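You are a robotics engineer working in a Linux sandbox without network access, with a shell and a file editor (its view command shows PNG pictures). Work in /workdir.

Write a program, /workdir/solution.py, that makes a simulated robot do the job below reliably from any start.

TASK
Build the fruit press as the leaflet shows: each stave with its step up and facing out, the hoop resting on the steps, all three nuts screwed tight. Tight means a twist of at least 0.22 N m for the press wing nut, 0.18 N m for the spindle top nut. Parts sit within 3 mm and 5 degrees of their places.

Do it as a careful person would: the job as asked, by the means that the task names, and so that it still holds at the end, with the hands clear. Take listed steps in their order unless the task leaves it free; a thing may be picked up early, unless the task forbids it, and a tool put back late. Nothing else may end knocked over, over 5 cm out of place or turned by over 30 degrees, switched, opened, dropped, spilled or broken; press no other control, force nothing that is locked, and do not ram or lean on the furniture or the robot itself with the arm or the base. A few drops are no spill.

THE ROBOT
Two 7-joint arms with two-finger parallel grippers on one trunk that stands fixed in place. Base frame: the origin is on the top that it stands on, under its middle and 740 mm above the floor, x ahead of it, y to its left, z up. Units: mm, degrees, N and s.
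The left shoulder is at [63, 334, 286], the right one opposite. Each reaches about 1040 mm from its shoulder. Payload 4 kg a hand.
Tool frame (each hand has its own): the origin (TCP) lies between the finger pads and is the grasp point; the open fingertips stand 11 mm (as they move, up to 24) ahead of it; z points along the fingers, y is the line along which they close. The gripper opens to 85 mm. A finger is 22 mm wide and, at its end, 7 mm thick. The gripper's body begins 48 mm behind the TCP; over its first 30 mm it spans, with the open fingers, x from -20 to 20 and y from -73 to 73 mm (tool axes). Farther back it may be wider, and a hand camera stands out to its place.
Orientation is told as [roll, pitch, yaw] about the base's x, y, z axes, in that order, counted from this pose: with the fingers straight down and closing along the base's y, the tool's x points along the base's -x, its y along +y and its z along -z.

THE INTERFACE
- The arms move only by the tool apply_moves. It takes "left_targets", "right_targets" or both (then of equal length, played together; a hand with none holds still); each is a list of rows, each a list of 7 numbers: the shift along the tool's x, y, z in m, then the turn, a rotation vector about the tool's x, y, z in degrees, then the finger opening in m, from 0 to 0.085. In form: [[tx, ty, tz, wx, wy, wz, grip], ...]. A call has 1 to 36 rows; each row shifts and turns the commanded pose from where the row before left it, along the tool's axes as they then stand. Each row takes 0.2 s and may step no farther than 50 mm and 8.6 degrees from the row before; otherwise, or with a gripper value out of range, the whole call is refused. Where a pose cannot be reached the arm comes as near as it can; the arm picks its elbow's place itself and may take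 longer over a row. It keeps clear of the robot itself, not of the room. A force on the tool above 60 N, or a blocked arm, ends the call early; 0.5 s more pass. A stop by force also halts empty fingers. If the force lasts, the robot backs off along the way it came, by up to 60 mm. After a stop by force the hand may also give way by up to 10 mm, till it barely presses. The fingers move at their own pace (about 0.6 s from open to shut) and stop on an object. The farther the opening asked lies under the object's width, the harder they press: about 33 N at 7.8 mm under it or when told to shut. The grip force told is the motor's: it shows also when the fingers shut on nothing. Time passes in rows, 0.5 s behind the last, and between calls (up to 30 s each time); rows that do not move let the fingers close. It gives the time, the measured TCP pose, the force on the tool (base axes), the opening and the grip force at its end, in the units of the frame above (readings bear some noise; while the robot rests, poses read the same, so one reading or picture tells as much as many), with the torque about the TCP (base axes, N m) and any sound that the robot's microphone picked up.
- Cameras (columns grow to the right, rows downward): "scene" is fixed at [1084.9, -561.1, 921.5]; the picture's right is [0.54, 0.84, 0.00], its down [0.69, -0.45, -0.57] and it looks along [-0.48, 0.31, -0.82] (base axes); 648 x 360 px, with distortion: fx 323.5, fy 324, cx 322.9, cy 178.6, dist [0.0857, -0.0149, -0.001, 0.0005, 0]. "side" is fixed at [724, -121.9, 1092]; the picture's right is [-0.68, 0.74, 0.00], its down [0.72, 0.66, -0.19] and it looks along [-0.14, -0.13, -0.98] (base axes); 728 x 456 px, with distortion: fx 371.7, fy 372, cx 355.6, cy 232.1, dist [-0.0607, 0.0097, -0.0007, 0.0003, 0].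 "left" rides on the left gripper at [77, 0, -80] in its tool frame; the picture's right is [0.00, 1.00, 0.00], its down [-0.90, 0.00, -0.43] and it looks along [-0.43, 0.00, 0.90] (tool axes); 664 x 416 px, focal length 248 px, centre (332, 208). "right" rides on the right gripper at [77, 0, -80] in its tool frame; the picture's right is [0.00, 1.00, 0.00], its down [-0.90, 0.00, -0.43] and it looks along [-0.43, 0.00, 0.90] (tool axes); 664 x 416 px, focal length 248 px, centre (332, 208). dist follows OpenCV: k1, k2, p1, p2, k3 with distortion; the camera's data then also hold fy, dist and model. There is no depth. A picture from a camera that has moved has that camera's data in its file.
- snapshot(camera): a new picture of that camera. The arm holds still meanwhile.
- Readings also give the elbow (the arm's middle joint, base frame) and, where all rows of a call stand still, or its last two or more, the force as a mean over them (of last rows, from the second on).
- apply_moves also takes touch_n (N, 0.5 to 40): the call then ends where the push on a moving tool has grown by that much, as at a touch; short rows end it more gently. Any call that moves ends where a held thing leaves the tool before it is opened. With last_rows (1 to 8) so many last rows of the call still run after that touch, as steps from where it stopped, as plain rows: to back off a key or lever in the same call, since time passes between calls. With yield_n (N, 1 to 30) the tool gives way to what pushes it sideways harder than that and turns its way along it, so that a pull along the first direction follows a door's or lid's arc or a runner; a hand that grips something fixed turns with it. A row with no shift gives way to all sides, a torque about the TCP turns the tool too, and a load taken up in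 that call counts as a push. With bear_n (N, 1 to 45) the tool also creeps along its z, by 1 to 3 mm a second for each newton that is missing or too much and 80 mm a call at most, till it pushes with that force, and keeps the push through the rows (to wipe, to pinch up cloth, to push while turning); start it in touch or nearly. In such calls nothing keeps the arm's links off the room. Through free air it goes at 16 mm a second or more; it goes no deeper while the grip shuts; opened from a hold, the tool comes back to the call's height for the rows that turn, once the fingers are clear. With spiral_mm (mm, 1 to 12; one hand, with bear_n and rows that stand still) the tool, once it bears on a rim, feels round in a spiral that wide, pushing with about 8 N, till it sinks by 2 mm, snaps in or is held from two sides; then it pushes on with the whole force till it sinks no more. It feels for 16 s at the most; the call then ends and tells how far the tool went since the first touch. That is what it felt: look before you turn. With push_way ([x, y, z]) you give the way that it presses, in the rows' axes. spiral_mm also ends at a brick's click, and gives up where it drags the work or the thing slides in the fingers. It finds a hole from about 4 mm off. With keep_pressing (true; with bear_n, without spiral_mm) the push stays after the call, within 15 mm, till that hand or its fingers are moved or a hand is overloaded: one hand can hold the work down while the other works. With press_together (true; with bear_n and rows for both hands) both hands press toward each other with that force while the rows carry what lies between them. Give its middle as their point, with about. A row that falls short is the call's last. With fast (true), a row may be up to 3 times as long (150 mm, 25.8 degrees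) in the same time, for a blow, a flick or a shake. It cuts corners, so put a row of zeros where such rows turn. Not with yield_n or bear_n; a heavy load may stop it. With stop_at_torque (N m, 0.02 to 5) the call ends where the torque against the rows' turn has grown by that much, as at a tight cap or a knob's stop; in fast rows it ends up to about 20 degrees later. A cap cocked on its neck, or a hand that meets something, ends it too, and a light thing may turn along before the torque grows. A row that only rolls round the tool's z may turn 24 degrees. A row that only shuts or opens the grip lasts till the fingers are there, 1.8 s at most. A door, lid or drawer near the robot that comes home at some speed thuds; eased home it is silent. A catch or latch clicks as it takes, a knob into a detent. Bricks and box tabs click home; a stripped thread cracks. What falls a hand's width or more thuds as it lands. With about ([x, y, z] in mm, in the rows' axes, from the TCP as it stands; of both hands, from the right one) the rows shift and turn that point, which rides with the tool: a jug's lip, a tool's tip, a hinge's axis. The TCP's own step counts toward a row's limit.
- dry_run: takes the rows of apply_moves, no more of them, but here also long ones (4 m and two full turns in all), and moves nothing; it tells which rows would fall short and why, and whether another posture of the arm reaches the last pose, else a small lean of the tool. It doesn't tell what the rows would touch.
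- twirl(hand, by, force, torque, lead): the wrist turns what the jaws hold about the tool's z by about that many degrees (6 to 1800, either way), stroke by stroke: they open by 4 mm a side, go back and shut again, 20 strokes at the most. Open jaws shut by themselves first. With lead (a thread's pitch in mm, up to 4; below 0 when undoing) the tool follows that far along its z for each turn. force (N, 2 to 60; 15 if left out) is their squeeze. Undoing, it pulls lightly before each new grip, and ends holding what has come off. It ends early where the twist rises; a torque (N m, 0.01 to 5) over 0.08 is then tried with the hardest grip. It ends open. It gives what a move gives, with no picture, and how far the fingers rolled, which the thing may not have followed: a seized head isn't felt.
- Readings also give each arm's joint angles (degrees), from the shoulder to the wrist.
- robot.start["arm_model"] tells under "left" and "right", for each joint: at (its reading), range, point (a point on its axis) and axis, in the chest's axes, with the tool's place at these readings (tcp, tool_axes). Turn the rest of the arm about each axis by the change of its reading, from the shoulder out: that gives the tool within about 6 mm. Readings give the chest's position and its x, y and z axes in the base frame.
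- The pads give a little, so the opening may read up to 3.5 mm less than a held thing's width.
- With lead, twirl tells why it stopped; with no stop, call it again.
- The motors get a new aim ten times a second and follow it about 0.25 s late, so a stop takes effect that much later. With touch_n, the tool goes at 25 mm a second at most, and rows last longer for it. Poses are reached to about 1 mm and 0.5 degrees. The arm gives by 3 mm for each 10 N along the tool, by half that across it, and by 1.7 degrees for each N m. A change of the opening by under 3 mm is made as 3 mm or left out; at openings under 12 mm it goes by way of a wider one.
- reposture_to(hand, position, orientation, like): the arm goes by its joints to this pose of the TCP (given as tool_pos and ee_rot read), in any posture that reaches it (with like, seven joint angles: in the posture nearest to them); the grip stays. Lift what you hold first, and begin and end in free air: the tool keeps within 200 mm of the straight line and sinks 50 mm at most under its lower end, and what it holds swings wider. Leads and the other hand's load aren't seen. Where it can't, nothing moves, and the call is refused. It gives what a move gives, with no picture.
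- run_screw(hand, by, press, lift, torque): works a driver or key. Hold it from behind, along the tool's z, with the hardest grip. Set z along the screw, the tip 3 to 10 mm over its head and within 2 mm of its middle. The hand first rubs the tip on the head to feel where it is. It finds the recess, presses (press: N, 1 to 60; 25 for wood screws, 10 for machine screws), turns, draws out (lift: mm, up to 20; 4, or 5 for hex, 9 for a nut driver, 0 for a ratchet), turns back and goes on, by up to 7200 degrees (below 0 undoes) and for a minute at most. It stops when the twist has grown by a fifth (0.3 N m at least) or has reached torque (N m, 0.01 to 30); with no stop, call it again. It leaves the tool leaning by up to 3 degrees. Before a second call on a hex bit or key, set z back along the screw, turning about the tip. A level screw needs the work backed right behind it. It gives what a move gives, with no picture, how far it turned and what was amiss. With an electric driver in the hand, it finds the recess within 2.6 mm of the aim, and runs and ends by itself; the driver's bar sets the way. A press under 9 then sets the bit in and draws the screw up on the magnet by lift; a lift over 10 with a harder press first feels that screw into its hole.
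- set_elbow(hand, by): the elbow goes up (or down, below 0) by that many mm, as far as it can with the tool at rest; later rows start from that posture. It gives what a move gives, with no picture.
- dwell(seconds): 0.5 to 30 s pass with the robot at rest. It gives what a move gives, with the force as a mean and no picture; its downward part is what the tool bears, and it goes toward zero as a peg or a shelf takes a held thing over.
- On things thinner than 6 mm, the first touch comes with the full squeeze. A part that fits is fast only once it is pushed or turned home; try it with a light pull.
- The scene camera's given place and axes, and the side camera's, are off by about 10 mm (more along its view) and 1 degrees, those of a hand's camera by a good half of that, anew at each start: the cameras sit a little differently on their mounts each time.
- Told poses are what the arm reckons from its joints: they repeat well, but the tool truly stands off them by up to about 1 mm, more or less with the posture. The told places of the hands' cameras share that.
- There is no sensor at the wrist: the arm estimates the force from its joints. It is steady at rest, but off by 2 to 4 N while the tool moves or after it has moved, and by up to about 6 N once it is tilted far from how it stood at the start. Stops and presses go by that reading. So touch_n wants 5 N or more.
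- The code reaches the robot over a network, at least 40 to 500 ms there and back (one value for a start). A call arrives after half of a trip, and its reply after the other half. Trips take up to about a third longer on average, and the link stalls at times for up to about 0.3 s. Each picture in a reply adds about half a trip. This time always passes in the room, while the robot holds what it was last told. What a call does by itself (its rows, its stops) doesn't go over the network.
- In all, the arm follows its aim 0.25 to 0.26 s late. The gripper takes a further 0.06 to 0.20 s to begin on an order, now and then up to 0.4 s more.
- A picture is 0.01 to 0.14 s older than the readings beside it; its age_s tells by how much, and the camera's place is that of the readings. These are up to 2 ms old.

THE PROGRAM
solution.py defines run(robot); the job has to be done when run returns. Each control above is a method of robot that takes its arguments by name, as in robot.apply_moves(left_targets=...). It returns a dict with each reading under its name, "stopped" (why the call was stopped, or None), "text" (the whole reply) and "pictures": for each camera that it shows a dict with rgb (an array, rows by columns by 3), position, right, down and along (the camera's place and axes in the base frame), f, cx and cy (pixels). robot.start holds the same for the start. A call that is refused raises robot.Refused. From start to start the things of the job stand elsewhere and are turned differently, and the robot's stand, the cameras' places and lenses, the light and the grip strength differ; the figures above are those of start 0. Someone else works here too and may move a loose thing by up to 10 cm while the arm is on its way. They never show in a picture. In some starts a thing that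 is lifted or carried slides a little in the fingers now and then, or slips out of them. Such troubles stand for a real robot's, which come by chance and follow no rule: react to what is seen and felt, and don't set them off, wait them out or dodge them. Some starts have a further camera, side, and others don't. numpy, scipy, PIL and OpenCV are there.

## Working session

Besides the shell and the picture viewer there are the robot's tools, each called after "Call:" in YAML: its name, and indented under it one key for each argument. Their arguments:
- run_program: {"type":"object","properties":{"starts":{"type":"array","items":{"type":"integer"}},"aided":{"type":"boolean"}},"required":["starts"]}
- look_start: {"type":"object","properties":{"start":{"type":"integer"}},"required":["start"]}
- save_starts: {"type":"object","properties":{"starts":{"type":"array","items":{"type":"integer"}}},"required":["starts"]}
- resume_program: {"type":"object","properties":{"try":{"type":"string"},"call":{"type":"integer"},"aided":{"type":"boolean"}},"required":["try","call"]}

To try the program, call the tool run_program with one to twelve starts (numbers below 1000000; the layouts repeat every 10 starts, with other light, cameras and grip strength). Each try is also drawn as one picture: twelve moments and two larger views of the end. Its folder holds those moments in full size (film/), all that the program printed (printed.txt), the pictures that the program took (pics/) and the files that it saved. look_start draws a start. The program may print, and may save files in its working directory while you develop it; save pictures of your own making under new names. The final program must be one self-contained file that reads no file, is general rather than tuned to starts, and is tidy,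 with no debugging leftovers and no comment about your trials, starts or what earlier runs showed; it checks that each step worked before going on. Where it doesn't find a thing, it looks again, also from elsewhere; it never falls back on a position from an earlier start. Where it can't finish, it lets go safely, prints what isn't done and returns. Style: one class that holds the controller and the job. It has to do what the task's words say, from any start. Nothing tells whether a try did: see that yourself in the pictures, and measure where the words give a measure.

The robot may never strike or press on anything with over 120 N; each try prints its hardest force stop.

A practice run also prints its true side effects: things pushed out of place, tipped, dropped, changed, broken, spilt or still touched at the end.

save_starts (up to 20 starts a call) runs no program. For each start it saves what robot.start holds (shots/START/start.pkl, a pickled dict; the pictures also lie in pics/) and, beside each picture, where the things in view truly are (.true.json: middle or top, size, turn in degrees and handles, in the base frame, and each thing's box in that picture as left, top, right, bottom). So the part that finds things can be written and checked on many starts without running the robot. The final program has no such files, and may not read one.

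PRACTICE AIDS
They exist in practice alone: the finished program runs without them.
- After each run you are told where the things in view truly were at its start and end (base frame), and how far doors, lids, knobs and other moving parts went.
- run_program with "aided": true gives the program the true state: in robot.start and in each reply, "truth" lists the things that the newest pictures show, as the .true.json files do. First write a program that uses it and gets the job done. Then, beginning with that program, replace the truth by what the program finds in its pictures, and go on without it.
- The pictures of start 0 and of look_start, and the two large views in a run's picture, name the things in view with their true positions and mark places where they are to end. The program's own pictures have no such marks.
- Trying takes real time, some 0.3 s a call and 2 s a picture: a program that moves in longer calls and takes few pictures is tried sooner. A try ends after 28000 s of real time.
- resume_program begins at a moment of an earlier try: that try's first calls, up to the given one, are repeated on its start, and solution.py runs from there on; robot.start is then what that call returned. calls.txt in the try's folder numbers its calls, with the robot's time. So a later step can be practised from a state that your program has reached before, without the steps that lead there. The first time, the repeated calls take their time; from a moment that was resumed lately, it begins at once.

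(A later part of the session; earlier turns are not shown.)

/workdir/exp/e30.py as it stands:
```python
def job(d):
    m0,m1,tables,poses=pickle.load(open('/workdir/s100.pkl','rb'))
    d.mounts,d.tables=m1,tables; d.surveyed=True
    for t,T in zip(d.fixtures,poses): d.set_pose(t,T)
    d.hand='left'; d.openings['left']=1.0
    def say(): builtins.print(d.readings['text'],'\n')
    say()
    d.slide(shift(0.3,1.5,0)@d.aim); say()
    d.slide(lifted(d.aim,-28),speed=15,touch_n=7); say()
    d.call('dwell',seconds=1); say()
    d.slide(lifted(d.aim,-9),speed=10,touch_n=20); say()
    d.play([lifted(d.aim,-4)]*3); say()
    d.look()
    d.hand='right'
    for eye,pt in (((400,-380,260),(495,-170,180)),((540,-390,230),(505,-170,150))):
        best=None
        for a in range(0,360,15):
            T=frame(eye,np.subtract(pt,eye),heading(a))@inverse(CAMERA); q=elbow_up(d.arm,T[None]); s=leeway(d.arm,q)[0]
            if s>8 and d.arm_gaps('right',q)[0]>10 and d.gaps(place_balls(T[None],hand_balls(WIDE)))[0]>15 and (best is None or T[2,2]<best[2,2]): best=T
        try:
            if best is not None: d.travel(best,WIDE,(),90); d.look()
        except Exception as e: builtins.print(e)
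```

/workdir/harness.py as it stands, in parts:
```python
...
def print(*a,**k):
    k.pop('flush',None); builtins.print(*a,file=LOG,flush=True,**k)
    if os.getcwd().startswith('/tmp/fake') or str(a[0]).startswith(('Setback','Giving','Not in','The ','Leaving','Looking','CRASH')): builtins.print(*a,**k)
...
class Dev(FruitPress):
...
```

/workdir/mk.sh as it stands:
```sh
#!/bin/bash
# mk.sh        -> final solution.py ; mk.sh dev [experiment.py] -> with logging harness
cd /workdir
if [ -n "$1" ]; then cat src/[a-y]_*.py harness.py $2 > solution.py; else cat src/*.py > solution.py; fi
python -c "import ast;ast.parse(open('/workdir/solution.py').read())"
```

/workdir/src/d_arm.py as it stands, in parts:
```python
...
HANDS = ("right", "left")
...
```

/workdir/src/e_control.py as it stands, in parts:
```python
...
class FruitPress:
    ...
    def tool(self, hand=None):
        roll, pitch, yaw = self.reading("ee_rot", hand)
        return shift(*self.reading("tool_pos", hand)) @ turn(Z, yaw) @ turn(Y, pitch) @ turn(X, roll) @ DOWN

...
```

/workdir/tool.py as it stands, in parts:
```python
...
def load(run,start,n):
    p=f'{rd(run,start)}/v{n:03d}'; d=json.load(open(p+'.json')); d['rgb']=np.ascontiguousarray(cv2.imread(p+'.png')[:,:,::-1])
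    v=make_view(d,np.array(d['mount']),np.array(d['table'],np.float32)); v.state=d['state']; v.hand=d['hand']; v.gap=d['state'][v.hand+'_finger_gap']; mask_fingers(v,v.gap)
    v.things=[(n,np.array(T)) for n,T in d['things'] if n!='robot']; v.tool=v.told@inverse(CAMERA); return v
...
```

```bash
cd /workdir && cp solution_027.py solution.py && cat src/e_control.py | sed -n 520,900p
```

```text
            return self.examine(part, self.settle(part, best.pose), False)
        part.sure = best.share > (FOUND if astray < 25 + part.slack else CLEAR) and astray < 80
        part.pose = self.settle(part, best.pose) if part.sure else None
        return part.sure

    def locate(self, part):
        """Follow the leads to the part, and get new ones while it is not found."""
        for thorough in (False, True, None):
            while part.leads:
                if self.examine(part, part.leads.pop(0)):
                    part.leads = []
                    return
            if thorough is not None:
                self.survey(part, thorough)
                part.leads = [part.pose] if part.carrier else part.leads + [self.base.pose @ part.seat] * thorough
        self.searches += 1
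        raise LookupError("it is nowhere to be seen")

    def doubt(self, part):
        """After several tries in vain, see first whether the part is not rather somewhere else."""
        here, part.tries = part.pose, part.tries + 1
        self.survey(part, True)
        part.leads = [lead for lead in part.leads if distance(lead[:3, 3], here[:3, 3]) > 30] + [here]

    # ------------------------------------------------------------ choosing grips

    def rate_grips(self, hand, part, poses, grips, lift):
        """How well each grip suits the part at each pose, when the hand comes and goes straight up and down."""
        arm = self.arms[hand]
        tools = (poses[:, None] @ np.array([grip.pose for grip in grips])).reshape(-1, 4, 4)
        which_pose, which_grip = np.divmod(np.arange(len(tools)), len(grips))
        tilts = np.degrees(np.arccos(np.clip(-tools[:, 2, 2], -1, 1)))
        live = np.nonzero(tilts < 73)[0]
        for height in (0, lift):
            span = np.linalg.norm(stretch(arm, lifted(tools[live], height)), axis=1)
            live = live[(span > NEAREST) & (span < FARTHEST)]
        scores = np.full(len(tools), -np.inf)
        for some in np.array_split(live, len(live) // 3000 + 1) if len(live) else ():
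            postures = [elbow_up(arm, tools[some])]
            for height in np.linspace(0, lift, int(lift / 50) + 2)[1:]:
                postures.append(follow(arm, postures[-1], lifted(tools[some], height)))
            free = np.min([leeway(arm, q) for q in postures], axis=0)
            clear = (free > 7) & (self.arm_gaps(hand, postures[0]) > 20)
            scores[some[clear]] = np.minimum(free[clear], 30) * 0.08
        scores -= np.array([grip.cost for grip in grips])[which_grip] + tilts * 0.025
        for dead_end in self.dead_ends[hand]:
            scores -= 2.5 * (np.linalg.norm((tools - dead_end) * (60, 60, 60, 1), axis=(1, 2)) < 45)
        room = np.full(len(tools), 5.0)
        for width, opening in {(grip.width, grip.opening) for grip in grips}:
            alike = np.array([(grip.width, grip.opening) == (width, opening) for grip in grips])[which_grip]
            alike = np.nonzero(alike & (scores > -np.inf))[0]
            shut, closing, wide = (hand_balls(gap) for gap in (width, width + 4, opening))
            rising = [(height, wide, 0.5) for height in np.linspace(0, lift, int(lift / 14) + 2)]
            for some in np.array_split(alike, len(alike) // 1500 + 1):
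                for height, balls, from_part in [(0, shut, None), (0, closing, -0.3), *rising]:
                    some = some[room[some] > 1.5]
                    raised = lifted(tools[some], height)
                    if balls is not closing:
                        room[some] = np.minimum(room[some], self.gaps(place_balls(raised, balls), [part], 5))
                    if from_part is not None and height < 60:
                        local = place_balls(inverse(poses)[which_pose[some]] @ raised, balls)
                        room[some[gaps_to(part.shape, np.eye(4), local, 2) < from_part]] = 0
        return np.where(room > 1.5, scores + np.sqrt(np.maximum(room, 0)) * 2 - 4.5, -np.inf).reshape(len(poses), -1)

    def rate_places(self, hand, part, places, usable, lift=LIFT):
        """For each place and usable grip, the best score among the part's twins, and that twin's pose."""
        poses = np.array(places)[:, None] @ part.twins
        scores = np.full((*poses.shape[:2], len(part.grips)), -np.inf)
        grips = [grip for grip, use in zip(part.grips, usable) if use]
        for some in np.array_split(np.arange(len(poses)), min(scores.size // 50000 + 1, len(poses))) if grips else ():
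            rated = self.rate_grips(hand, part, poses[some].reshape(-1, 4, 4), grips, lift)
            scores[np.ix_(some, range(len(part.twins)), usable)] = rated.reshape(len(some), len(part.twins), -1)
        scores -= 0 if hand == self.hand else 2.5
        return Record(scores=scores.max(axis=1), poses=poses[np.arange(len(poses))[:, None], scores.argmax(axis=1)])

    def rate_spots(self, part, points, heights):
        """How far each point lies from the things at these heights, and from where each arm works at ease."""
        balls = np.array([[(x, y, z, 0) for z in heights] for x, y, _ in points])
        spans = np.array([np.linalg.norm(points[:, :2] - arm.points[1, :2], axis=1) for arm in self.arms.values()])
        return self.thing_gaps(balls, [part], 130), np.maximum(np.abs(spans - 480) - 60, 0)

    def spots(self, part):
        """Bare places amid the things on the table, where a part can be set down and gripped anew."""
        outline = np.vstack([(0, 0), self.outline([self.rack, self.mat, self.leaflet], 0)])
        points = grid(450, 20) + self.base.pose[:3, 3]
        points = points[outside(outline, points) < -15]
        room, unease = self.rate_spots(part, points, (4, 60, 120))
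        away = np.linalg.norm(points - part.pose[:3, 3], axis=1)
        merit = np.where(room > part.radius + 12, room, -np.inf) - away / 50
        return points[list({int((merit - 0.4 * u).argmax()) for u in (*unease, unease.max(axis=0))})]

    def stops(self, part):
        """The poses in which the part can be laid by, and what each of them costs."""
        cradles = [self.rack.pose @ T for T in part.cradles]
        cradles = [T for T in cradles if self.gaps(np.array([[(*T[:2, 3], 45, 20)]]), [part, self.rack])[0] > 15]
        places = np.array(cradles + [shift(*spot) @ stand for spot in self.spots(part) for stand in part.stands])
        costs = [angle_between(T[:3, 2], Z) / 8 + (10 if i >= len(cradles) else 0) for i, T in enumerate(places)]
        return places, np.array(costs)

    def plan_rough(self, part):
        """The best move that takes the part, gripped anyhow, out of a tight corner to a bare place."""
        grips, moves = rough_grips(part), [Record(score=-np.inf)]
        lying = shift(*middle_of(part) * (-1, -1, 0)) @ part.pose
        places = np.array([grounded(part.shape, shift(*spot) @ R @ lying, height)
                           for spot in self.spots(part) for R in spun(45) for height in (1, 6)])
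        for hand in HANDS if grips else ():
            picks = self.rate_grips(hand, part, part.pose[None], grips, LIFT)[0] - (hand != self.hand)
            best = np.argsort(-picks)[:12]
            scores = picks[best] + self.rate_grips(hand, part, places, [grips[i] for i in best], LIFT) / 4
            rolls = wrist_roll(self.arms[hand], np.array([part.pose, *places])[:, None] @ [grips[i].pose for i in best])
            scores -= np.abs(rolls[1:] - rolls[0]) / 200
            where, g = np.unravel_index(scores.argmax(), scores.shape)
            moves.append(Record(score=scores.max(), hand=hand, grip=grips[best[g]], final=False, source=part.pose,
                                target=places[where]))
        return max(moves, key=lambda move: move.score)

    def plan_push(self, part):
        """The best push that brings the part away from tall things, into reach, and no nearer to the table's edge."""
        middle, skin, moves = middle_of(part), outline_balls(part.shape, 3), [Record(score=-np.inf)]
        top, toward = self.outline([self.stand, *self.fixtures], 0), unit(self.spots(part)[0] - middle)
        for way in map(heading, range(0, 360, 20)):
            poses = np.array([shift(*length * way) @ part.pose for length in np.linspace(0, PUSH, 5)])
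            ends = np.array([middle, middle + (PUSH + part.radius / 2) * way])
            gaps = self.gaps(place_balls(lifted(poses, 3), skin), [part])
            room, unease = self.rate_spots(part, ends, (30, 60, 120))
            gain = np.diff(np.minimum(room, 60) - 0.4 * unease.min(axis=0))[0]
            if gain < -5 or gaps.min() < min(gaps[0], 1) - 1 or np.diff(np.maximum(outside(top, ends), -15)) > 0:
                continue
            grips = push_grips(part, way)
            for hand in HANDS:
                best = [grips[i] for i in np.argsort(-self.rate_grips(hand, part, poses[:1], grips, LIFT)[0])[:60]]
                scores = self.rate_grips(hand, part, poses, best, LIFT).min(axis=0)
                merit = gain / 8 + way @ toward - (hand != self.hand)
                moves.append(Record(score=scores.max() + merit, hand=hand, grip=best[scores.argmax()],
                                    source=part.pose, target=poses[-1]))
        return max(moves, key=lambda move: move.score)

    def shortened(self, part, move):
        """The move, begun and ended at those twins of its poses between which the wrist has little to turn."""
        scores, rolls, poses = [], [], [move.source @ part.twins, move.target @ part.twins]
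        for twins, lift in zip(poses, (LIFT, part.lift if move.final else LIFT)):
            scores.append(self.rate_grips(move.hand, part, twins, [move.grip], lift))
            rolls.append(wrist_roll(self.arms[move.hand], twins @ move.grip.pose)[:, None])
        merits = scores[0] + scores[1].T - np.abs(rolls[0] - rolls[1].T) / 200
        first, last = np.unravel_index(merits.argmax(), merits.shape)
        return altered(move, source=poses[0][first], target=poses[1][last])

    def plan_proper(self, part):
        """The best move toward the part's seat: straight there, or to a stop on the way for a new grip."""
        def best_move(places, worths, final):
            scores = np.array([picks[hand].scores + places[hand].scores + worths for hand in HANDS])
            h, where, g = np.unravel_index(scores.argmax(), scores.shape)
            return Record(score=scores.max(), hand=HANDS[h], grip=part.grips[g], final=final,
                          source=picks[HANDS[h]].poses[0, g], target=places[HANDS[h]].poses[where, g])

        def usable(rated, worths):
            """For each hand, the best few grips of each kind."""
            scores = {hand: (rated[hand].scores + worths).max(axis=0) for hand in HANDS}
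            few = max(3, 200 // (kinds.max() + 1))
            return {hand: np.array([score > -np.inf and (scores[hand][kinds == kind] > score).sum() < few
                                    for score, kind in zip(scores[hand], kinds)]) for hand in HANDS}

        def rate(places, usable, lift=LIFT):
            return {hand: self.rate_places(hand, part, places, usable[hand], lift) for hand in HANDS}

        ways = np.array([(grip.width, *grip.pose[:3, 2], *grip.pose[:3, 0]) for grip in part.grips]).round(2)
        kinds = np.unique(ways, axis=0, return_inverse=True)[1].ravel()
        finals = dict.fromkeys(HANDS, np.array([grip.final for grip in part.grips]))
        anyhow = dict.fromkeys(HANDS, np.ones(len(part.grips), bool))
        picks = rate([part.pose], anyhow)
        ease = max(picks[hand].scores.max() for hand in HANDS)
        if ease == -np.inf:
            return Record(score=ease)
        seat = lifted(self.base.pose @ part.seat, part.release)
        goals = rate(seat @ spun(30 if part.torque else 180, 180), finals, part.lift)
        move, worths = best_move(goals, 0, True), 0
        places, costs = self.stops(part) if move.score < -7 else ((), ())
        if len(places):
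            stops = rate(places, usable(picks, 0))
            for _ in range(3):
                onward = rate(places, usable(goals, worths))
                worths = np.max([(onward[hand].scores + (goals[hand].scores + worths).max(axis=0)).max(axis=1)
                                 for hand in HANDS], axis=0)[:, None] - costs[:, None]
                move = max(move, best_move(stops, worths, False), key=lambda move: move.score)
                best = np.argsort(-worths[:, 0])[:8]
                if move.score > -np.inf:
                    break
                goals, worths = rate(places[best], anyhow), worths[best]
        return self.shortened(part, move) if move.score > -np.inf else move

    def plan(self, part):
        """A move by a proper grip, or else a makeshift; every third try in vain begins with one of those."""
        if is_round(part) and abs(part.pose[2, 2]) < 0.9:
            part.pose = self.settle(part, frame(part.pose[:3, 3], part.pose[:3, 2], np.cross(Z, part.pose[:3, 2])))
        makeshifts = [self.plan_rough, self.plan_push]
        part.tries += 1
        first = [] if part.tries % 3 else [makeshifts[1 - part.tries % 2]]
        for planner in dict.fromkeys([*first, self.plan_proper, *makeshifts]):
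            move = planner(part)
            if move.score > -np.inf:
                return move
        part.sure, part.leads = False, [part.pose]
        raise LookupError("no grip brings it to its place")

    def deal_staves(self):
        """Give each slot the stave that a hand can best bring to it. Returns them in the order of the slots."""
        def scores(stave, lift):
            finals = np.array([grip.final for grip in stave.grips])
            return [self.rate_places(hand, stave, [stave.pose], finals, lift).scores[0] for hand in HANDS]

        picks, sets, seats = [scores(stave, LIFT) for stave in self.staves], [], self.ring.seat @ SLOTS
        for stave, seat in zip(self.staves, seats):
            stave.pose = self.base.pose @ seat
            sets.append(scores(stave, stave.lift))
        self.set_pose(self.rack, self.rack.pose)
        best = (np.array(sets)[:, None] + np.array(picks)).max(axis=(2, 3))
        staves = [self.staves[i] for i in linear_sum_assignment(np.exp(-np.maximum(best, -30) / 2))[1]]
        for stave, seat in zip(staves, seats):
            stave.seat = seat
        return staves

    # ------------------------------------------------------------ taking, carrying and setting down

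    def grasp(self, at, grip):
        """Go down to this tool pose with open fingers and shut them. Tells whether they hold something."""
        arrived = self.slide(lifted(at, LIFT), at, touch_n=10) or distance(self.aim[:3, 3], at[:3, 3]) < 3
        if arrived and self.squeeze(grip):
            return True
        self.set_fingers(grip.opening)
        self.rise(45)
        return False

    def approach(self, part, move):
        """Bring the hand over the part and see that it lies as it should. Returns the tool pose for the grip."""
        at = move.source @ move.grip.pose
        self.change_to(move.hand)
        self.set_pose(part, move.source)
        self.travel(within_reach(self.arm, lifted(at, 55)[None], NEAREST, FARTHEST)[0], move.grip.opening, [at], 35)
        view, earlier, axes = self.look(), part.views, shift(*middle_of(part))
        part.sure, part.views = False, []
        if part.carrier and not self.refit(part.carrier, [view], (3, 3, 0, 0, 0, 1)):
            raise RuntimeError("the rack is not where it was seen")
        if earlier:
            result = fit(part.shape, part.pose, [view, *earlier], (3, 3, 2, 5, 5, 5), others=self.others(part),
                         axes=axes)
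            if result.share > CLEAR:
                part.pose = self.settle(part, result.pose)
                part.sure = angle_between(part.pose[2, :3], move.source[2, :3]) > 6
            if part.sure:
                raise RuntimeError("it leans otherwise than it seemed to")
        spin = 0 if is_round(part) and abs(part.pose[2, 2]) > 0.9 else 3
        if not self.refit(part, [view], (3, 3, 0.2, 1, 1, spin), axes=axes):
            part.leads = [] if part.carrier else [part.pose]
            raise RuntimeError("it is not where it was seen")
        part.leads = [part.pose]
        return part.pose @ move.grip.pose

    def push(self, part, move):
        at, way = self.approach(part, move), (move.target - move.source)[:3, 3]
        if self.slide(lifted(at, LIFT), at, touch_n=8):
            self.slide(shift(*way) @ at, touch_n=10)
            part.pose = shift(*(self.aim - at)[:2, 3]) @ part.pose
            part.leads = [part.pose]
            self.slide(shift(*-3 * unit(way)) @ self.aim)
        self.rise(45)

    def fetch(self, part, move):
        """Take the part and lift it."""
        grip, at = move.grip, self.approach(part, move)
        if not self.grasp(at, grip):
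            raise RuntimeError("the fingers did not get hold of it")
        off = inverse(self.tool()) @ at
        part.in_hand = shift(off[0, 3], 0, off[2, 3]) @ turn(Y, rotation_vector(off)[1]) @ inverse(grip.pose)
        self.held, part.carrier, part.grip, part.source = part, None, grip, part.pose
        if not self.slide(lifted(at, LIFT)):
            raise RuntimeError("it did not come up with the hand")
        if self.holding() and not (grip.rough or self.gripping(grip.width)):
            self.slide(at, touch_n=6)
            self.let_go(part.source, 45)
            raise RuntimeError("it slid in the fingers as it was lifted")
        self.check_hold(self.look())
        part.tries = 0

    def check_hold(self, view):
        """See how the part lies in the fingers. That it slid has to show clearly, that it swung or twisted more so."""
        def possible(poses):
            """Once the fingers have shut farther, they can only be on a thinner place."""
            fingers = place_balls(inverse(np.array(poses)) @ tool, hand_balls(gap))
            return (gaps_to(part.shape, np.eye(4), fingers, 1) > -2.5) | (not shifted or part.grip.rough)

        if not self.holding():
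            raise RuntimeError("it slipped out of the fingers")
        part, tool, gap = self.held, self.tool(), float(self.reading("finger_gap"))
        shifted = 0 if self.gripping(part.grip.width) else part.grip.width - gap
        level = np.cross(Z, tool[:3, 1])
        axes, others = frame(tool[:3, 3], np.cross(level, tool[:3, 1]), level), self.others(part)
        tips = shift(*(fingertip(gap) - 5) * tool[:3, 2]) @ axes
        firm, loose, free = (0.6, 0.4, 1, 0.6, 0.15, 0.5), (0.6, 0.4, 2, 0.7, 2.5, 0.7), (2, 0.6, 2, 3, 2, 2)
        slides, nudges = (np.array([*product(xs, both_ways(shifted / 2), zs)]) @ axes[:3, :3].T for xs, zs in (
            (both_ways(0, 1), np.arange(-4.5, 30 if shifted else 21, 1.5)), (both_ways(0, 2, 4, 6), (-2, 0, 2, 4))))
        allowed = possible([shift(*slide) @ part.pose for slide in slides])
        slides = slides[allowed] if allowed.any() else slides
        swings = [about(tool[:3, 3], turn(tool[:3, 1], angle)) @ part.pose for angle in range(-24, 25, 3)]
        twists = [tips @ turn(angles) @ inverse(tips) @ part.pose
                  for angles in product(both_ways(0, 3, 7, 12, 18), both_ways(0, 4), both_ways(0, 3, 6))]
        kept = fit(part.shape, part.pose, [view], firm, (5, 3, 2, 1.5), others, axes)
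        slid = search(part.shape, [part.pose], slides, [view], 2, firm, others, 1, axes)
        swung = search(part.shape, swings, slides, [view], 2, loose, others, 4, axes)
        twisted = search(part.shape, twists, nudges, [view], 2, free, others, 4, tips)
        merits = [kept.share, slid.share - 0.05, swung.share - 0.15, (twisted.share - 0.17) * (twisted.share > 0.4)]
        fits = kept, slid, swung, twisted
        best = fits[np.argmax(merits - 1.0 * ~possible([result.pose for result in fits]))]
        if best.share > SEEN:
            part.pose, part.in_hand = best.pose, inverse(tool) @ best.pose
        if shifted:
            part.grip = altered(part.grip, width=gap)
            if best.share < CLEAR or part.torque:
                raise RuntimeError("it has shifted in the fingers")

    def carry_to(self, pose):
        """The tool pose that brings the held part to this pose."""
        return pose @ inverse(self.held.in_hand)

    def let_go(self, pose, height):
        """Open the fingers and rise, leaving the part at about this pose."""
        part, self.held = self.held, None
        part.pose, part.leads = pose, [pose]
        self.set_fingers(part.grip.opening)
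        self.rise(height)

    def set_down(self, target):
        berth = inverse(self.rack.pose) @ target
        self.travel(self.carry_to(lifted(target, LIFT)), then=[self.carry_to(target)])
        view = self.look()
        self.check_hold(view)
        self.refit(self.rack, [view], (1, 1, 0, 0, 0, 0.3))
        target = self.rack.pose @ berth
        self.slide(self.carry_to(lifted(target, 15)), self.carry_to(lifted(target, -3)), touch_n=6)
        self.let_go(target, 40)

    def recover(self, part):
        """After a setback: put back what the fingers still hold or note where it fell, and see what they met."""
        if self.held and self.holding():
            self.rise(LIFT)
            self.set_down(part.source)
        elif self.held:
            leads = [grounded(part.shape, part.pose, MAT_TOP)]
            if self.misplaced(part)[0] < 20:
                leads = [part.pose, self.base.pose @ part.seat, *leads]
            self.let_go(leads[0], LIFT)
            part.leads = leads
        if self.bumps > self.heeded:
            self.heeded = self.bumps
            self.find_fixtures(self.overview(self.hand) or [self.look()])
            if part.sure and not part.carrier:
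                part.sure, part.leads = False, [part.pose]

    # ------------------------------------------------------------ fitting the parts

    def follow_base(self, view):
        """Bring the base's pose in line with this view, also where it was shoved. Tells whether the view shows it."""
        press, spread, others = self.loaded(self.base), (3, 3, 0, 0, 0, 1), self.others(self.base)
        result = fit(press, self.base.pose, [view], spread, (8, 5, 3, 2, 1.5), others)
        if result.share < CLEAR:
            poses = self.base.pose @ leans(Z, *range(-12, 13, 3))
            shoved = search(press, poses, grid(24, 2), [view], 2, spread, others, 3)
            result = shoved if shoved.share > result.share + 0.08 else result
        if result.share > SEEN:
            self.set_pose(self.base, result.pose)
        return result.share > SEEN

    def align(self, part):
        """In one picture, see the held part and the press round its seat. Tells whether the press is there."""
        self.take_bearings()
        view = self.look()
        self.check_hold(view)
        if apart(part.in_hand, inverse(part.grip.pose))[1] > 25:
            raise RuntimeError("it has swung too far in the fingers")
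        if not self.follow_base(view):
            return False
        spot = lifted(part.seat, part.first_touch)
```

```bash
cd /workdir && cat src/e_control.py | sed -n 900,1300p; cat src/z_run.py; cat harness.py
```

```text
        spot = lifted(part.seat, part.first_touch)
        near = cropped(self.loaded(self.base), spot[:3, 3], part.radius + 45)
        result = fit(near, self.base.pose, [view], (1, 1, 0, 0, 0, 0.3), (3, 2, 1.5), self.others(self.base),
                     self.base.pose @ spot)
        if result.share > SEEN:
            self.set_pose(self.base, result.pose)
        return True

    def press(self, goal, height):
        """Lower the held part toward the goal, slowly at this height. Returns how far above the goal it stops."""
        def left():
            return self.held.pose[2, 3] - goal[2, 3]

        above, below, home = (self.carry_to(lifted(goal, z)) for z in (height + 6, height - 5, -2))
        if not self.play([*blend(self.aim, above, 5), *blend(above, below, 2), *blend(below, home, 5)], touch_n=7):
            stop = left()
            nudged = min(stop - 7, height)
            ran = self.slide(self.carry_to(lifted(goal, max(nudged, -2))), speed=10, touch_n=11)
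            if ran and nudged > -2 and left() < stop - 2.5:
                self.slide(home, touch_n=11)
        return left()

    def lower(self, berth, height=None):
        """Lower the held part into its seat. Where it lands too high, lift it, look again and aim a little aside."""
        part = self.held
        asides = [0 * X, 0 * X] + [1.2 * r * heading(a + 45 * (r - 1)) for r in (1, 2) for a in range(0, 360, 90 // r)]
        centre, height, tried = np.zeros(3), height or part.first_touch, 0
        while tried < len(asides):
            swivel = turn(Z, (0, 1, -1)[tried % 3] * (2.5 if part.name == "bar" else 0))
            goal = self.base.pose @ berth @ shift(*centre + asides[tried]) @ swivel
            if self.gaps(place_balls(self.carry_to(goal)[None], hand_balls(part.grip.width)))[0] < -1.5:
                break
            reached = self.press(goal, height)
            if reached < min(4, part.first_touch / 3):
                return True
            if reached > part.first_touch + 1:
                part.in_hand = inverse(self.tool()) @ lifted(part.pose, part.first_touch - reached)
            if reached < height - 4:
                centre, height, tried = centre + asides[tried], reached, 0
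            tried += 1
            self.slide(lifted(self.aim, 7), speed=40)
            if not self.align(part):
                break
        return False

    def thread(self, berth):
        """Lower the held ring over the posts. An ear caught on a post's shoulder just tips it, so look for that."""
        def at(height, aside=0 * X):
            return self.carry_to(lifted(self.base.pose @ berth @ shift(*aside), shoulder + height))

        ring, shoulder = self.held, POST_SHOULDER - PAN_FLOOR
        for aside in (0 * X, 0 * X, 1.2 * Y, -1.2 * Y, 1.2 * X, -1.2 * X):
            self.slide(at(6), touch_n=11)
            if not self.align(ring):
                break
            passed = self.slide(at(3, aside), at(-9, aside), speed=10, touch_n=11)
            self.check_hold(self.look())
            if passed and angle_between(ring.pose[:3, 2], Z) < 2.2:
                return self.lower(berth @ shift(*aside), shoulder - 15)
            self.slide(lifted(self.aim, 24), speed=40)
            self.check_hold(self.look())
        return False

    def land(self, berth):
        """Set the held nut on its stud, rubbing it round on the tip till it drops on."""
        nut, goal, gap = self.held, self.base.pose @ berth, self.reading("finger_gap")
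        self.slide(self.carry_to(lifted(goal, nut.first_touch + 4)), speed=60)
        for radius in (1.2, 2.0, 2.8, None):
            self.slide(self.carry_to(goal), touch_n=6, speed=12)
            height = nut.pose[2, 3] - goal[2, 3]
            if abs(self.reading("finger_gap") - gap) > 1.2:
                return False
            if height < nut.first_touch - 5 or not radius:
                return 2.5 < height < nut.first_touch - 5
            pressed = lifted(self.aim, -1.5)
            rubs = [shift(*radius * min(1, 0.4 + a / 600) * heading(a)) @ pressed for a in range(0, 720, 40)]
            self.play([pressed, *rubs, pressed])

    def first_of_stroke(self, tools):
        """Which of these tool poses leaves the wrist the most room for half a turn."""
        return np.abs(wrist_roll(self.arm, tools @ turn(Z, 90))).argmin()

    def fit_in(self, part, target):
        """Carry the held part over the press and lower it into its seat, or a nut onto its stud."""
        if part.torque:
            targets = target @ spun(10)
            target = targets[self.first_of_stroke(self.carry_to(targets))]
        berth = inverse(self.base.pose) @ target
        bring_home = self.land if part.torque else self.thread if part is self.ring else self.lower
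        for _ in range(3):
            at = self.carry_to(self.base.pose @ berth)
            then, swivel = ([at, *stroke(at)], 48) if part.torque else ([at], 60)
            self.travel(lifted(at, part.lift), None, then, swivel)
            if not self.align(part):
                self.survey()
                continue
            self.slide(self.carry_to(lifted(self.base.pose @ berth, part.first_touch + 18)),
                       self.carry_to(lifted(self.base.pose @ berth, part.first_touch + 8)), speed=80)
            self.align(part)
            if bring_home(berth):
                return self.base.pose @ berth
            if not self.slide(lifted(self.aim, berth[2, 3] + part.lift - part.pose[2, 3]), speed=60):
                break
        raise RuntimeError("it does not go into its place")

    def run_down(self, nut):
        """Turn the nut that the fingers hold by half turns, till it resists. Returns how high it then stands."""
        grip, seat = turning_grip(nut), (self.base.pose @ nut.seat)[:3, 3]
        height = nut.pose[2, 3] - seat[2]
        start = frame(seat + grip.pose[:3, 3], -Z, self.aim[:3, 0])
        for _ in range(int(2 * height / THREAD_PITCH) + 6):
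            way = [about(seat, turn(Z, -a)) @ self.aim for a in np.linspace(0, 180, 23)[1:]]
            if not self.play(way, stop_at_torque=0.3) or not self.gripping(grip.width):
                break
            height = max(height - THREAD_PITCH / 2, 0)
            back = [lifted(start, height) @ turn(Z, a) for a in np.linspace(180, 0, 16)]
            way = [self.aim, *blend(self.aim, back[0]), *back[1:], back[-1]]
            if not self.play(way, [grip.opening] * (len(way) - 1) + [grip.width - 11]) or not self.gripping(grip.width):
                break
        self.set_fingers(grip.opening)
        self.slide(frame(seat + grip.pose[:3, 3] + height * Z, -Z, self.aim[:3, 0]))
        nut.pose = frame(seat + height * Z, Z, self.aim[:3, 1])

    def wedge_tight(self, nut):
        """Shut the fingers aslant on the wings, which turns the nut on, till the arm feels twist enough.

        On a loose nut the fingers push the wings aside and come to rest on the hub; set too steeply, they just grip.
        """
        def gap_and_twist(opening):
            self.set_fingers(opening)
            return self.reading("finger_gap"), self.reading("ft_torque")[2]

        tool = self.aim @ turn(Z, -55)
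        for _ in range(7):
            self.take_bearings()
            if not self.slide(tool):
                break
            before = self.reading("ft_torque")[2]
            (gap, twist), (_, after) = gap_and_twist(6), gap_and_twist(turning_grip(nut).opening)
            slant = np.degrees(np.arctan2(gap / 2 - 2.4, 11))
            nut.pose = frame(nut.pose[:3, 3], Z, (tool @ turn(Z, -slant))[:3, 0])
            if twist - (before + after) / 2 > nut.torque:
                return True
            tool = tool @ turn(Z, np.interp(gap, (17, 20, 25, 38), (20, 8, -9, -18)))
        return False

    def twirl_tight(self, nut):
        for by in (90, 360, 720):
            reply = self.call("twirl", hand=self.hand, by=by, force=30, lead=THREAD_PITCH, torque=nut.torque)
            self.aims[self.hand], self.openings[self.hand] = self.tool(), float(self.reading("finger_gap"))
            if "rose to the torque asked for" in reply["text"] or reply["stopped"]:
                break
        self.set_fingers(turning_grip(nut).opening)
        return "rose to the torque asked for" in reply["text"]

    def screw(self, nut):
        """Run the nut that the fingers hold down its stud, and tighten it."""
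        self.held = None
        self.run_down(nut)
        nut.tight = self.twirl_tight(nut) if is_round(nut) else self.wedge_tight(nut)
        nut.sure, nut.leads = nut.tight and not is_round(nut), [nut.pose]
        self.rise(45)

    def take_up_turning(self, nut):
        """Grip a nut that sits on its stud."""
        grip, nut.sure, nut.leads = turning_grip(nut), False, [nut.pose]
        upright = frame((*(self.base.pose @ nut.seat)[:2, 3], nut.pose[2, 3]), Z, nut.pose[:3, 0])
        tools = upright @ nut.twins @ grip.pose
        at = tools[self.first_of_stroke(tools)]
        self.travel(lifted(at, LIFT), grip.opening, [at, *stroke(at)], 35)
        if not self.grasp(at, grip):
            raise RuntimeError("the fingers did not get hold of it")

    def misplaced(self, part):
        """How far the part is from its seat: sideways, upward, and in degrees of tilt."""
        seat = self.base.pose @ part.seat
        off = middle_of(part) - middle_of(part, seat)
        return np.hypot(*off[:2]), off[2], min(angle_between(T[:3, 2], Z) for T in part.pose @ part.twins)

    def advance(self, part):
        """Take the part one move nearer to being in its place."""
        if part.tries % 5 == 4 and part.pose is not None and not part.carrier:
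            self.doubt(part)
        if not part.sure:
            self.locate(part)
        aside, above, tilt = self.misplaced(part)
        if max(aside, abs(above)) < 3 and tilt < 5 and part.tight:
            part.carrier = self.base
            self.set_pose(part, min(self.base.pose @ part.seat @ part.twins, key=lambda T: sum(apart(T, part.pose)))
                          if not part.torque else frame((self.base.pose @ part.seat)[:3, 3], Z, part.pose[:3, 0]))
        elif part.torque and aside < 5 and abs(above) < part.first_touch:
            self.take_up_turning(part)
            self.screw(part)
        else:
            part.tight = not part.torque
            move = self.plan(part)
            dead_ends = self.dead_ends[move.hand]
            dead_ends.append(move.source @ move.grip.pose)
            if not move.grip.width:
                return self.push(part, move)
            self.fetch(part, move)
            dead_ends[-1] = move.target @ move.grip.pose
            if not move.final:
                self.set_down(move.target)
            elif part.torque:
                self.fit_in(part, move.target)
                self.screw(part)
            else:
                self.let_go(lifted(self.fit_in(part, move.target), -part.release), 55)
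                part.sure = self.refit(part, [self.look()], (1, 1, 1, 1, 1, 0), least=FOUND)
                part.sure = part.sure and max(np.abs(self.misplaced(part))) < 3
            dead_ends.pop()

    def install(self, part):
        """Work on the part till it is in its place, or there is no hope of that. Tells which."""
        self.dead_ends = {hand: [] for hand in HANDS}
        self.bumps = self.heeded = self.searches = 0
        for _ in range(30):
            try:
                self.recover(part)
                self.advance(part)
            except SETBACKS as setback:
                print(f"Setback with the {part.name}: {setback}.")
            if part.carrier is self.base or max(self.bumps, self.searches) > 2:
                break
        return part.carrier is self.base

    # ------------------------------------------------------------ the job

    def clear_away(self):
        """Set down whatever is still held, and take the hand out of the way."""
        if self.held:
            self.slide(grounded(self.held.shape, self.held.pose) @ inverse(self.held.in_hand), touch_n=6)
            self.let_go(self.held.pose, 55)
        self.travel(rest_pose(self.arm))

    def build(self):
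        try:
            self.first_survey()
            if not (self.install(self.ring) and all(map(self.install, [*self.deal_staves(), *self.upper_parts]))):
                print("Giving up.")
        except SETBACKS as trouble:
            print(f"Giving up: {trouble}.")
        try:
            self.clear_away()
        except SETBACKS as trouble:
            print(f"The hand is not back at rest: {trouble}.")
        left = [part.name for part in self.parts if part.carrier is not self.base]
        print(f"Not in place: {', '.join(left)}." if left else "The press is built and its three nuts are tight.")


def run(robot):
    FruitPress(robot).build()


# ---------------------------------------------------------------- dev harness
import json, pickle, time, os, sys, builtins, warnings, traceback, resource
warnings.simplefilter("ignore")
np.set_printoptions(precision=1, suppress=True, linewidth=200)
LIMIT=7500; T0=time.time(); LOG=open('log.txt','w')
def print(*a,**k):
    k.pop('flush',None); builtins.print(*a,file=LOG,flush=True,**k)
    if os.getcwd().startswith('/tmp/fake') or str(a[0]).startswith(('Setback','Giving','Not in','The ','Leaving','Looking','CRASH')): builtins.print(*a,**k)
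def show(T): return 'None' if T is None else f'{np.round(T[:3,3],1).tolist()} rpy {np.round(Rotation.from_matrix(T[:3,:3]).as_euler("xyz",degrees=True),1).tolist()}'
def delta(A,B): return f'{np.round((B-A)[:3,3],1).tolist()} {np.round(rotation_vector(B@inverse(A)),1).tolist()}'
fit0,match0,search0=fit,match,search
def fit(s,T,views,spread,*a,**k):
    r=fit0(s,T,views,spread,*a,**k); f=sys._getframe(1); who=f.f_code.co_name
    if who in("refit","follow_base","align","check_hold","recognise","approach"):
        t=f.f_locals.get("thing") or f.f_locals.get("part") or f.f_locals["self"].base
        print(f'      {who} {t.name} {r.share:.2f} n{r.count} by {delta(T,r.pose)}')
        if who=='refit' and t.name=='stave' and sys._getframe(2).f_code.co_name=="approach":
            print(f'        facing margin {r.share-fit0(s,r.pose@turn(Z,180),views,spread,*a,**k).share:.2f}')
    return r
def search(s,poses,*a,**k):
    r=search0(s,poses,*a,**k); f=sys._getframe(1)
    if f.f_code.co_name=='check_hold':
        b=f.f_locals['kept']; T=f.f_locals['tool']
        if r.share>b.share+.04: print(f'      slid? {r.share:.2f} in tool {delta(inverse(T)@f.f_locals["part"].pose,inverse(T)@r.pose)}')
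    return r
def match(thing,s,point,turns,views,others):
    t=time.time(); r=match0(thing,s,point,turns,views,others)
    print(f'      match {thing.name} near {np.round(point).astype(int).tolist()} {len(turns)}t {r.share:.2f} n{r.count} {show(r.pose)} {time.time()-t:.1f}s'); return r
class Dev(FruitPress):
    n = 0; nv = 0
    def call(self, control, **k):
        self.n += 1
        if time.time()-T0>LIMIT: raise TimeoutError
        try: r = super().call(control, **k)
        except RuntimeError as e: self.n -= 1; print('REFUSED',control,e); raise
        if control != 'snapshot':
            extra = [l for l in r['text'].split('\n') if l and not l.startswith(('left_', 'right_', 'clock', 'chest')) and 'joints allow' not in l and not l.startswith(('hardest','stops so'))]
            o = {a: (len(b) if 'targets' in a else b) for a, b in k.items() if a not in ('like','hand','position','orientation')}
            R = self.reading; f=sys._getframe(1); who=[]
            while f and len(who)<2:
                if f.f_code.co_name not in("play","slide","call","run_route",'<genexpr>','swing_above_goal'): who.append(f.f_code.co_name)
                f=f.f_back
            print(f"#{self.n} t{r.get('clock')} {self.hand[0]} {who[1]}.{who[0]}", *o.values(), 'at', R('tool_pos'), R('ee_rot'), 'F', R('wrist_force'), 'Tz', R('ft_torque')[2], 'gap', R('finger_gap'), R('finger_force'), 'J', R('joint angles').round().astype(int), *(['\n      >>', extra] if extra else []))
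        else:
            c = k['camera']; P = r['pictures'][c]; name = f'v{self.nv:03d}'; self.nv += 1
            cv2.imwrite(name + '.png', P['rgb'][:, :, ::-1])
            d = {k: (v.tolist() if hasattr(v, 'tolist') else v) for k, v in P.items() if k != 'rgb'}
            d['state'] = {k: v for k, v in self.readings.items() if k.startswith(('left_', 'right_'))}
            d['truth'] = r.get('truth'); d['hand'] = c; d['mount'] = self.mounts[c].tolist(); d['table']=np.asarray(self.tables.get(c,np.zeros(3))).tolist()
            d['things'] = [(t.name, t.pose.tolist()) for t in self.things if t.pose is not None]
            json.dump(d, open(name + '.json', 'w'))
            print(f'#{self.n} snap {name}')
        return r
    def plan(self,part):
        t=time.time(); m=super().plan(part); g=m.grip
        print(f'PLAN {part.name} {m.hand} final {getattr(m,"final","PUSH")} score {m.score:.1f} w{g.width}{"R"*getattr(g,"rough",0)} grip {show(g.pose@DOWN)} tilt {angle_between((m.source@g.pose)[:3,2],-Z):.0f}->{angle_between((m.target@g.pose)[:3,2],-Z):.0f} to {show(m.target)} {time.time()-t:.1f}s'); return m
    def examine(self,part,lead,again=True):
        r=super().examine(part,lead,again); print('EXAMINED',part.name,r,show(part.pose)); return r
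    def find_parts(self,views,*a):
        super().find_parts(views,*a); print('WORLD',*[f'\n   {t.name} {show(t.pose)}' for t in self.things[1:] if t.name!='stave'])
    def lower(self,berth,*a):
        n=self.n; r=super().lower(berth,*a); print('LOWERED',self.held.name,r,'calls',self.n-n,delta(self.base.pose@berth,self.held.pose)); return r
    def press(self,goal,height):
        r=super().press(goal,height); T=self.tool()
        print(f'   PRESSED {self.held.name} to {r:.1f} off aim',np.round(T[:3,:3].T@(T-self.aim)[:3,3],1),'grip',show(inverse(self.held.grip.pose)@inverse(self.held.in_hand))); return r
    def land(self,berth):
        n=self.n; r=super().land(berth); print('LANDED',self.held.name,r,'calls',self.n-n,delta(self.base.pose@berth,self.held.pose)); return r
    def misplaced(self,part):
        r=super().misplaced(part)
        if r[0]<10: print('   off seat',part.name,np.array(r))
        return r
    def install(self,part):
        self.save(part); return super().install(part)
    def advance(self,part):
        self.save(part,False); super().advance(part)
    KEYS=('pose','berth','seat','leads','sure','tight')
    def save(self,part,loud=True):
        I=lambda t:None if t is None else [i for i,x in enumerate(self.things) if x is t][0]
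        pickle.dump(dict(things=[({k:vars(t)[k] for k in self.KEYS if k in vars(t)},I(t.carrier)) for t in self.things],part=I(part),**{k:vars(self)[k] for k in ('aims','openings','hand','mounts','tables','n')}),open(f'at{self.n}.pkl','wb'))
        if loud: print(f'==== {part.name}: call {self.n}, t{self.readings["clock"]}, real {time.time()-T0:.0f} s, cpu {time.process_time():.0f} s, {resource.getrusage(resource.RUSAGE_SELF).ru_maxrss>>10} MB')
    def restore(self,run,n):
        d=pickle.load(open(f'/workdir/runs/{run}/at{n}.pkl','rb'))
        for t,(v,c) in zip(self.things,d.pop('things')): vars(t).update(v); t.carrier=None if c is None else self.things[c]
        part=self.things[d.pop('part')]; vars(self).update(d); return part
def run(robot):
    d=Dev(robot)
    try: job(d)
    except Exception: print('CRASH',traceback.format_exc())
    print('==== end',d.readings['clock'],f'real {time.time()-T0:.0f} cpu {time.process_time():.0f}')
def job(d): d.build()
```

```bash
cd /workdir && cat >> exp/e30.py <<'EOF'
def run(robot):
    now=robot.start
    builtins.print(sorted(now.keys()), list(now.get('pictures',{}).keys()))
    first=pickle.load(open('/workdir/shots/100/start.pkl','rb'))
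    class R:
        start=first
        def __getattr__(s,n): return getattr(robot,n)
    d=Dev(R()); d.readings=now; d.aims={h:d.tool(h) for h in HANDS}
    try: job(d)
    except Exception: print('CRASH',traceback.format_exc())
EOF
ls shots; sed -n 160,175p runs/027_start100/calls.txt | cut -c1-220
```

```text
0
1
10
11
12
13
14
15
16
17
18
19
2
3
4
5
6
7
8
9
160 392.4 s apply_moves
161 393.4 s apply_moves
162 393.5 s snapshot
163 402.4 s apply_moves
164 403.4 s apply_moves
165 403.4 s snapshot
166 405.9 s apply_moves
167 406.0 s snapshot
168 409.2 s apply_moves
169 410.6 s apply_moves
170 411.4 s apply_moves
171 411.4 s snapshot
172 414.8 s apply_moves
173 416.2 s apply_moves
174 417.0 s apply_moves
175 417.0 s snapshot
```

Call:
save_starts:
  starts: [100]

```text
shots/100: start.pkl, pics/000_scene.true.json, pics/000_right.true.json, pics/000_left.true.json, pics/000_side.true.json
```

```bash
cd /workdir && ./mk.sh dev exp/e30.py
```

```text
(no output)
```

Call:
resume_program:
  try: "027_start100"
  call: 167

```text
start 100: the program ran to its end; ended at 420 s after 10 calls; force stops 0; side effects: fp stave5 is still touched; picture: runs/029_start100/film.png
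truly, at the start (base frame, mm): fruit press base middle [559.0, -186.0, 102.0], turned 5.0 degrees; slotted foot ring middle [828.0, -163.0, 17.0], turned 3.0 degrees; oak press stave middle [161.0, -260.0, 59.0], turned 0.0 degrees; oak press stave middle [213.0, -260.0, 59.0], turned 0.0 degrees; oak press stave middle [265.0, -260.0, 59.0], turned 0.0 degrees; oak press stave middle [317.0, -260.0, 59.0], turned 0.0 degrees; oak press stave middle [369.0, -260.0, 59.0], turned 0.0 degrees; oak press stave middle [161.0, -190.0, 59.0], turned 0.0 degrees; oak press stave middle [213.0, -190.0, 59.0], turned 0.0 degrees; oak press stave middle [265.0, -190.0, 59.0], turned 0.0 degrees; oak press stave middle [317.0, -190.0, 59.0], turned 0.0 degrees; oak press stave middle [369.0, -190.0, 59.0], turned 0.0 degrees; press basket hoop middle [776.0, -316.0, 21.0], turned 3.0 degrees; pressing plunger middle [931.0, -268.0, 54.0], turned 3.0 degrees; press beam with spindle middle [265.0, -118.0, 75.0], turned 0.0 degrees; press turning bar middle [265.0, -335.0, 24.0], turned 0.0 degrees
truly, at the end (base frame, mm): fruit press base middle [559.0, -186.0, 102.0], turned 5.0 degrees; slotted foot ring middle [558.0, -175.0, 39.0], turned 5.0 degrees; oak press stave middle [604.0, -156.0, 81.0], turned 113.0 degrees; oak press stave middle [213.0, -260.0, 59.0], turned 0.0 degrees; oak press stave middle [265.0, -260.0, 59.0], turned 0.0 degrees; oak press stave middle [317.0, -260.0, 59.0], turned 0.0 degrees; oak press stave middle [369.0, -260.0, 59.0], turned 0.0 degrees; oak press stave middle [511.0, -159.0, 98.0], turned -103.0 degrees; oak press stave middle [555.0, -125.0, 81.0], turned -176.0 degrees; oak press stave middle [265.0, -190.0, 59.0], turned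 0.0 degrees; oak press stave middle [317.0, -190.0, 59.0], turned 0.0 degrees; oak press stave middle [369.0, -190.0, 59.0], turned 0.0 degrees; press basket hoop middle [776.0, -316.0, 21.0], turned 3.0 degrees; pressing plunger middle [931.0, -268.0, 54.0], turned 3.0 degrees; press beam with spindle middle [265.0, -118.0, 75.0], turned 0.0 degrees; press turning bar middle [265.0, -335.0, 24.0], turned 0.0 degrees
orce on the tool changed by as much as was asked; the commanded pose now lies on the row's line, as far along as the tool got 

clock: 411.9
left_tool_pos: [510.4, -158.6, 129.2]
left_ee_rot: [-0.1, -7.9, -103.4]
left_wrist_force: [0.5, 1.3, 1.8]
left_mean force: [0.48, 1.3, 1.95]
left_ft_torque: [-0.36, 0.0, 0.3]
left_finger_gap: 12.0
left_finger_force: 44.7
left_joint angles: [60.3, 58.6, 43.7, 54.2, -45.0, 77.3, -100.3]
left_elbow: [244.9, 20.0, 500.9]
right_tool_pos: [387.4, -564.9, 399.9]
right_ee_rot: [-0.2, 0.2, 145.2]
right_wrist_force: [2.1, 0.1, -0.3]
right_mean force: [2.15, 0.05, -0.32]
right_ft_torque: [0.06, 0.33, -0.05]
right_finger_gap: 23.5
right_finger_force: 0.1
right_joint angles: [-34.0, 12.0, 2.6, 75.8, -0.8, 92.0, 1.7]
right_elbow: [130.1, -382.9, 697.0]
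chest position: [0.1, -0.1, 285.7]
chest axes: [[1.0, 0.0, 0.0], [0.0, 1.0, 0.0], [0.0, 0.0, 1.0]] 

clock: 413.5
left_tool_pos: [510.5, -158.7, 129.1]
left_ee_rot: [-0.2, -7.8, -103.4]
left_wrist_force: [-1.3, 3.1, 13.7]
left_ft_torque: [-0.06, 0.25, 0.26]
left_finger_gap: 12.0
left_finger_force: 45.1
left_joint angles: [60.2, 58.7, 43.7, 53.9, -44.8, 77.5, -100.5]
left_elbow: [245.9, 19.0, 499.9]
right_tool_pos: [387.3, -564.9, 400.0]
right_ee_rot: [-0.2, 0.2, 145.2]
right_wrist_force: [2.2, 0.1, -0.3]
right_ft_torque: [0.06, 0.34, -0.05]
right_finger_gap: 23.5
right_finger_force: 0.1
right_joint angles: [-34.0, 12.0, 2.6, 75.8, -0.8, 92.0, 1.7]
right_elbow: [130.1, -382.9, 697.0]
left joints allow a turn about the tool's z of: [310.0, -80.0]
chest position: [0.0, -0.1, 285.7]
chest axes: [[1.0, 0.0, 0.0002], [0.0, 1.0, -0.0001], [-0.0002, 0.0001, 1.0]] 

clock: 414.6
left_tool_pos: [510.6, -158.9, 129.1]
left_ee_rot: [0.0, -7.9, -103.4]
left_wrist_force: [-1.6, 3.4, 18.9]
left_mean force: [-1.62, 3.32, 18.67]
left_ft_torque: [0.0, 0.26, 0.27]
left_finger_gap: 12.0
left_finger_force: 45.1
left_joint angles: [60.3, 58.7, 43.6, 54.1, -44.8, 77.2, -100.4]
left_elbow: [246.0, 20.0, 501.1]
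right_tool_pos: [387.3, -564.9, 400.0]
right_ee_rot: [-0.3, 0.2, 145.2]
right_wrist_force: [2.2, 0.1, -0.3]
right_mean force: [2.15, 0.06, -0.32]
right_ft_torque: [0.06, 0.34, -0.06]
right_finger_gap: 23.5
right_finger_force: 0.0
right_joint angles: [-34.0, 12.0, 2.6, 75.8, -0.8, 92.0, 1.7]
right_elbow: [130.1, -382.9, 697.0]
left joints allow a turn about the tool's z of: [310.0, -80.0]
chest position: [0.0, -0.1, 285.7]
chest axes: [[1.0, 0.0, 0.0003], [0.0, 1.0, -0.0001], [-0.0003, 0.0001, 1.0]]
```

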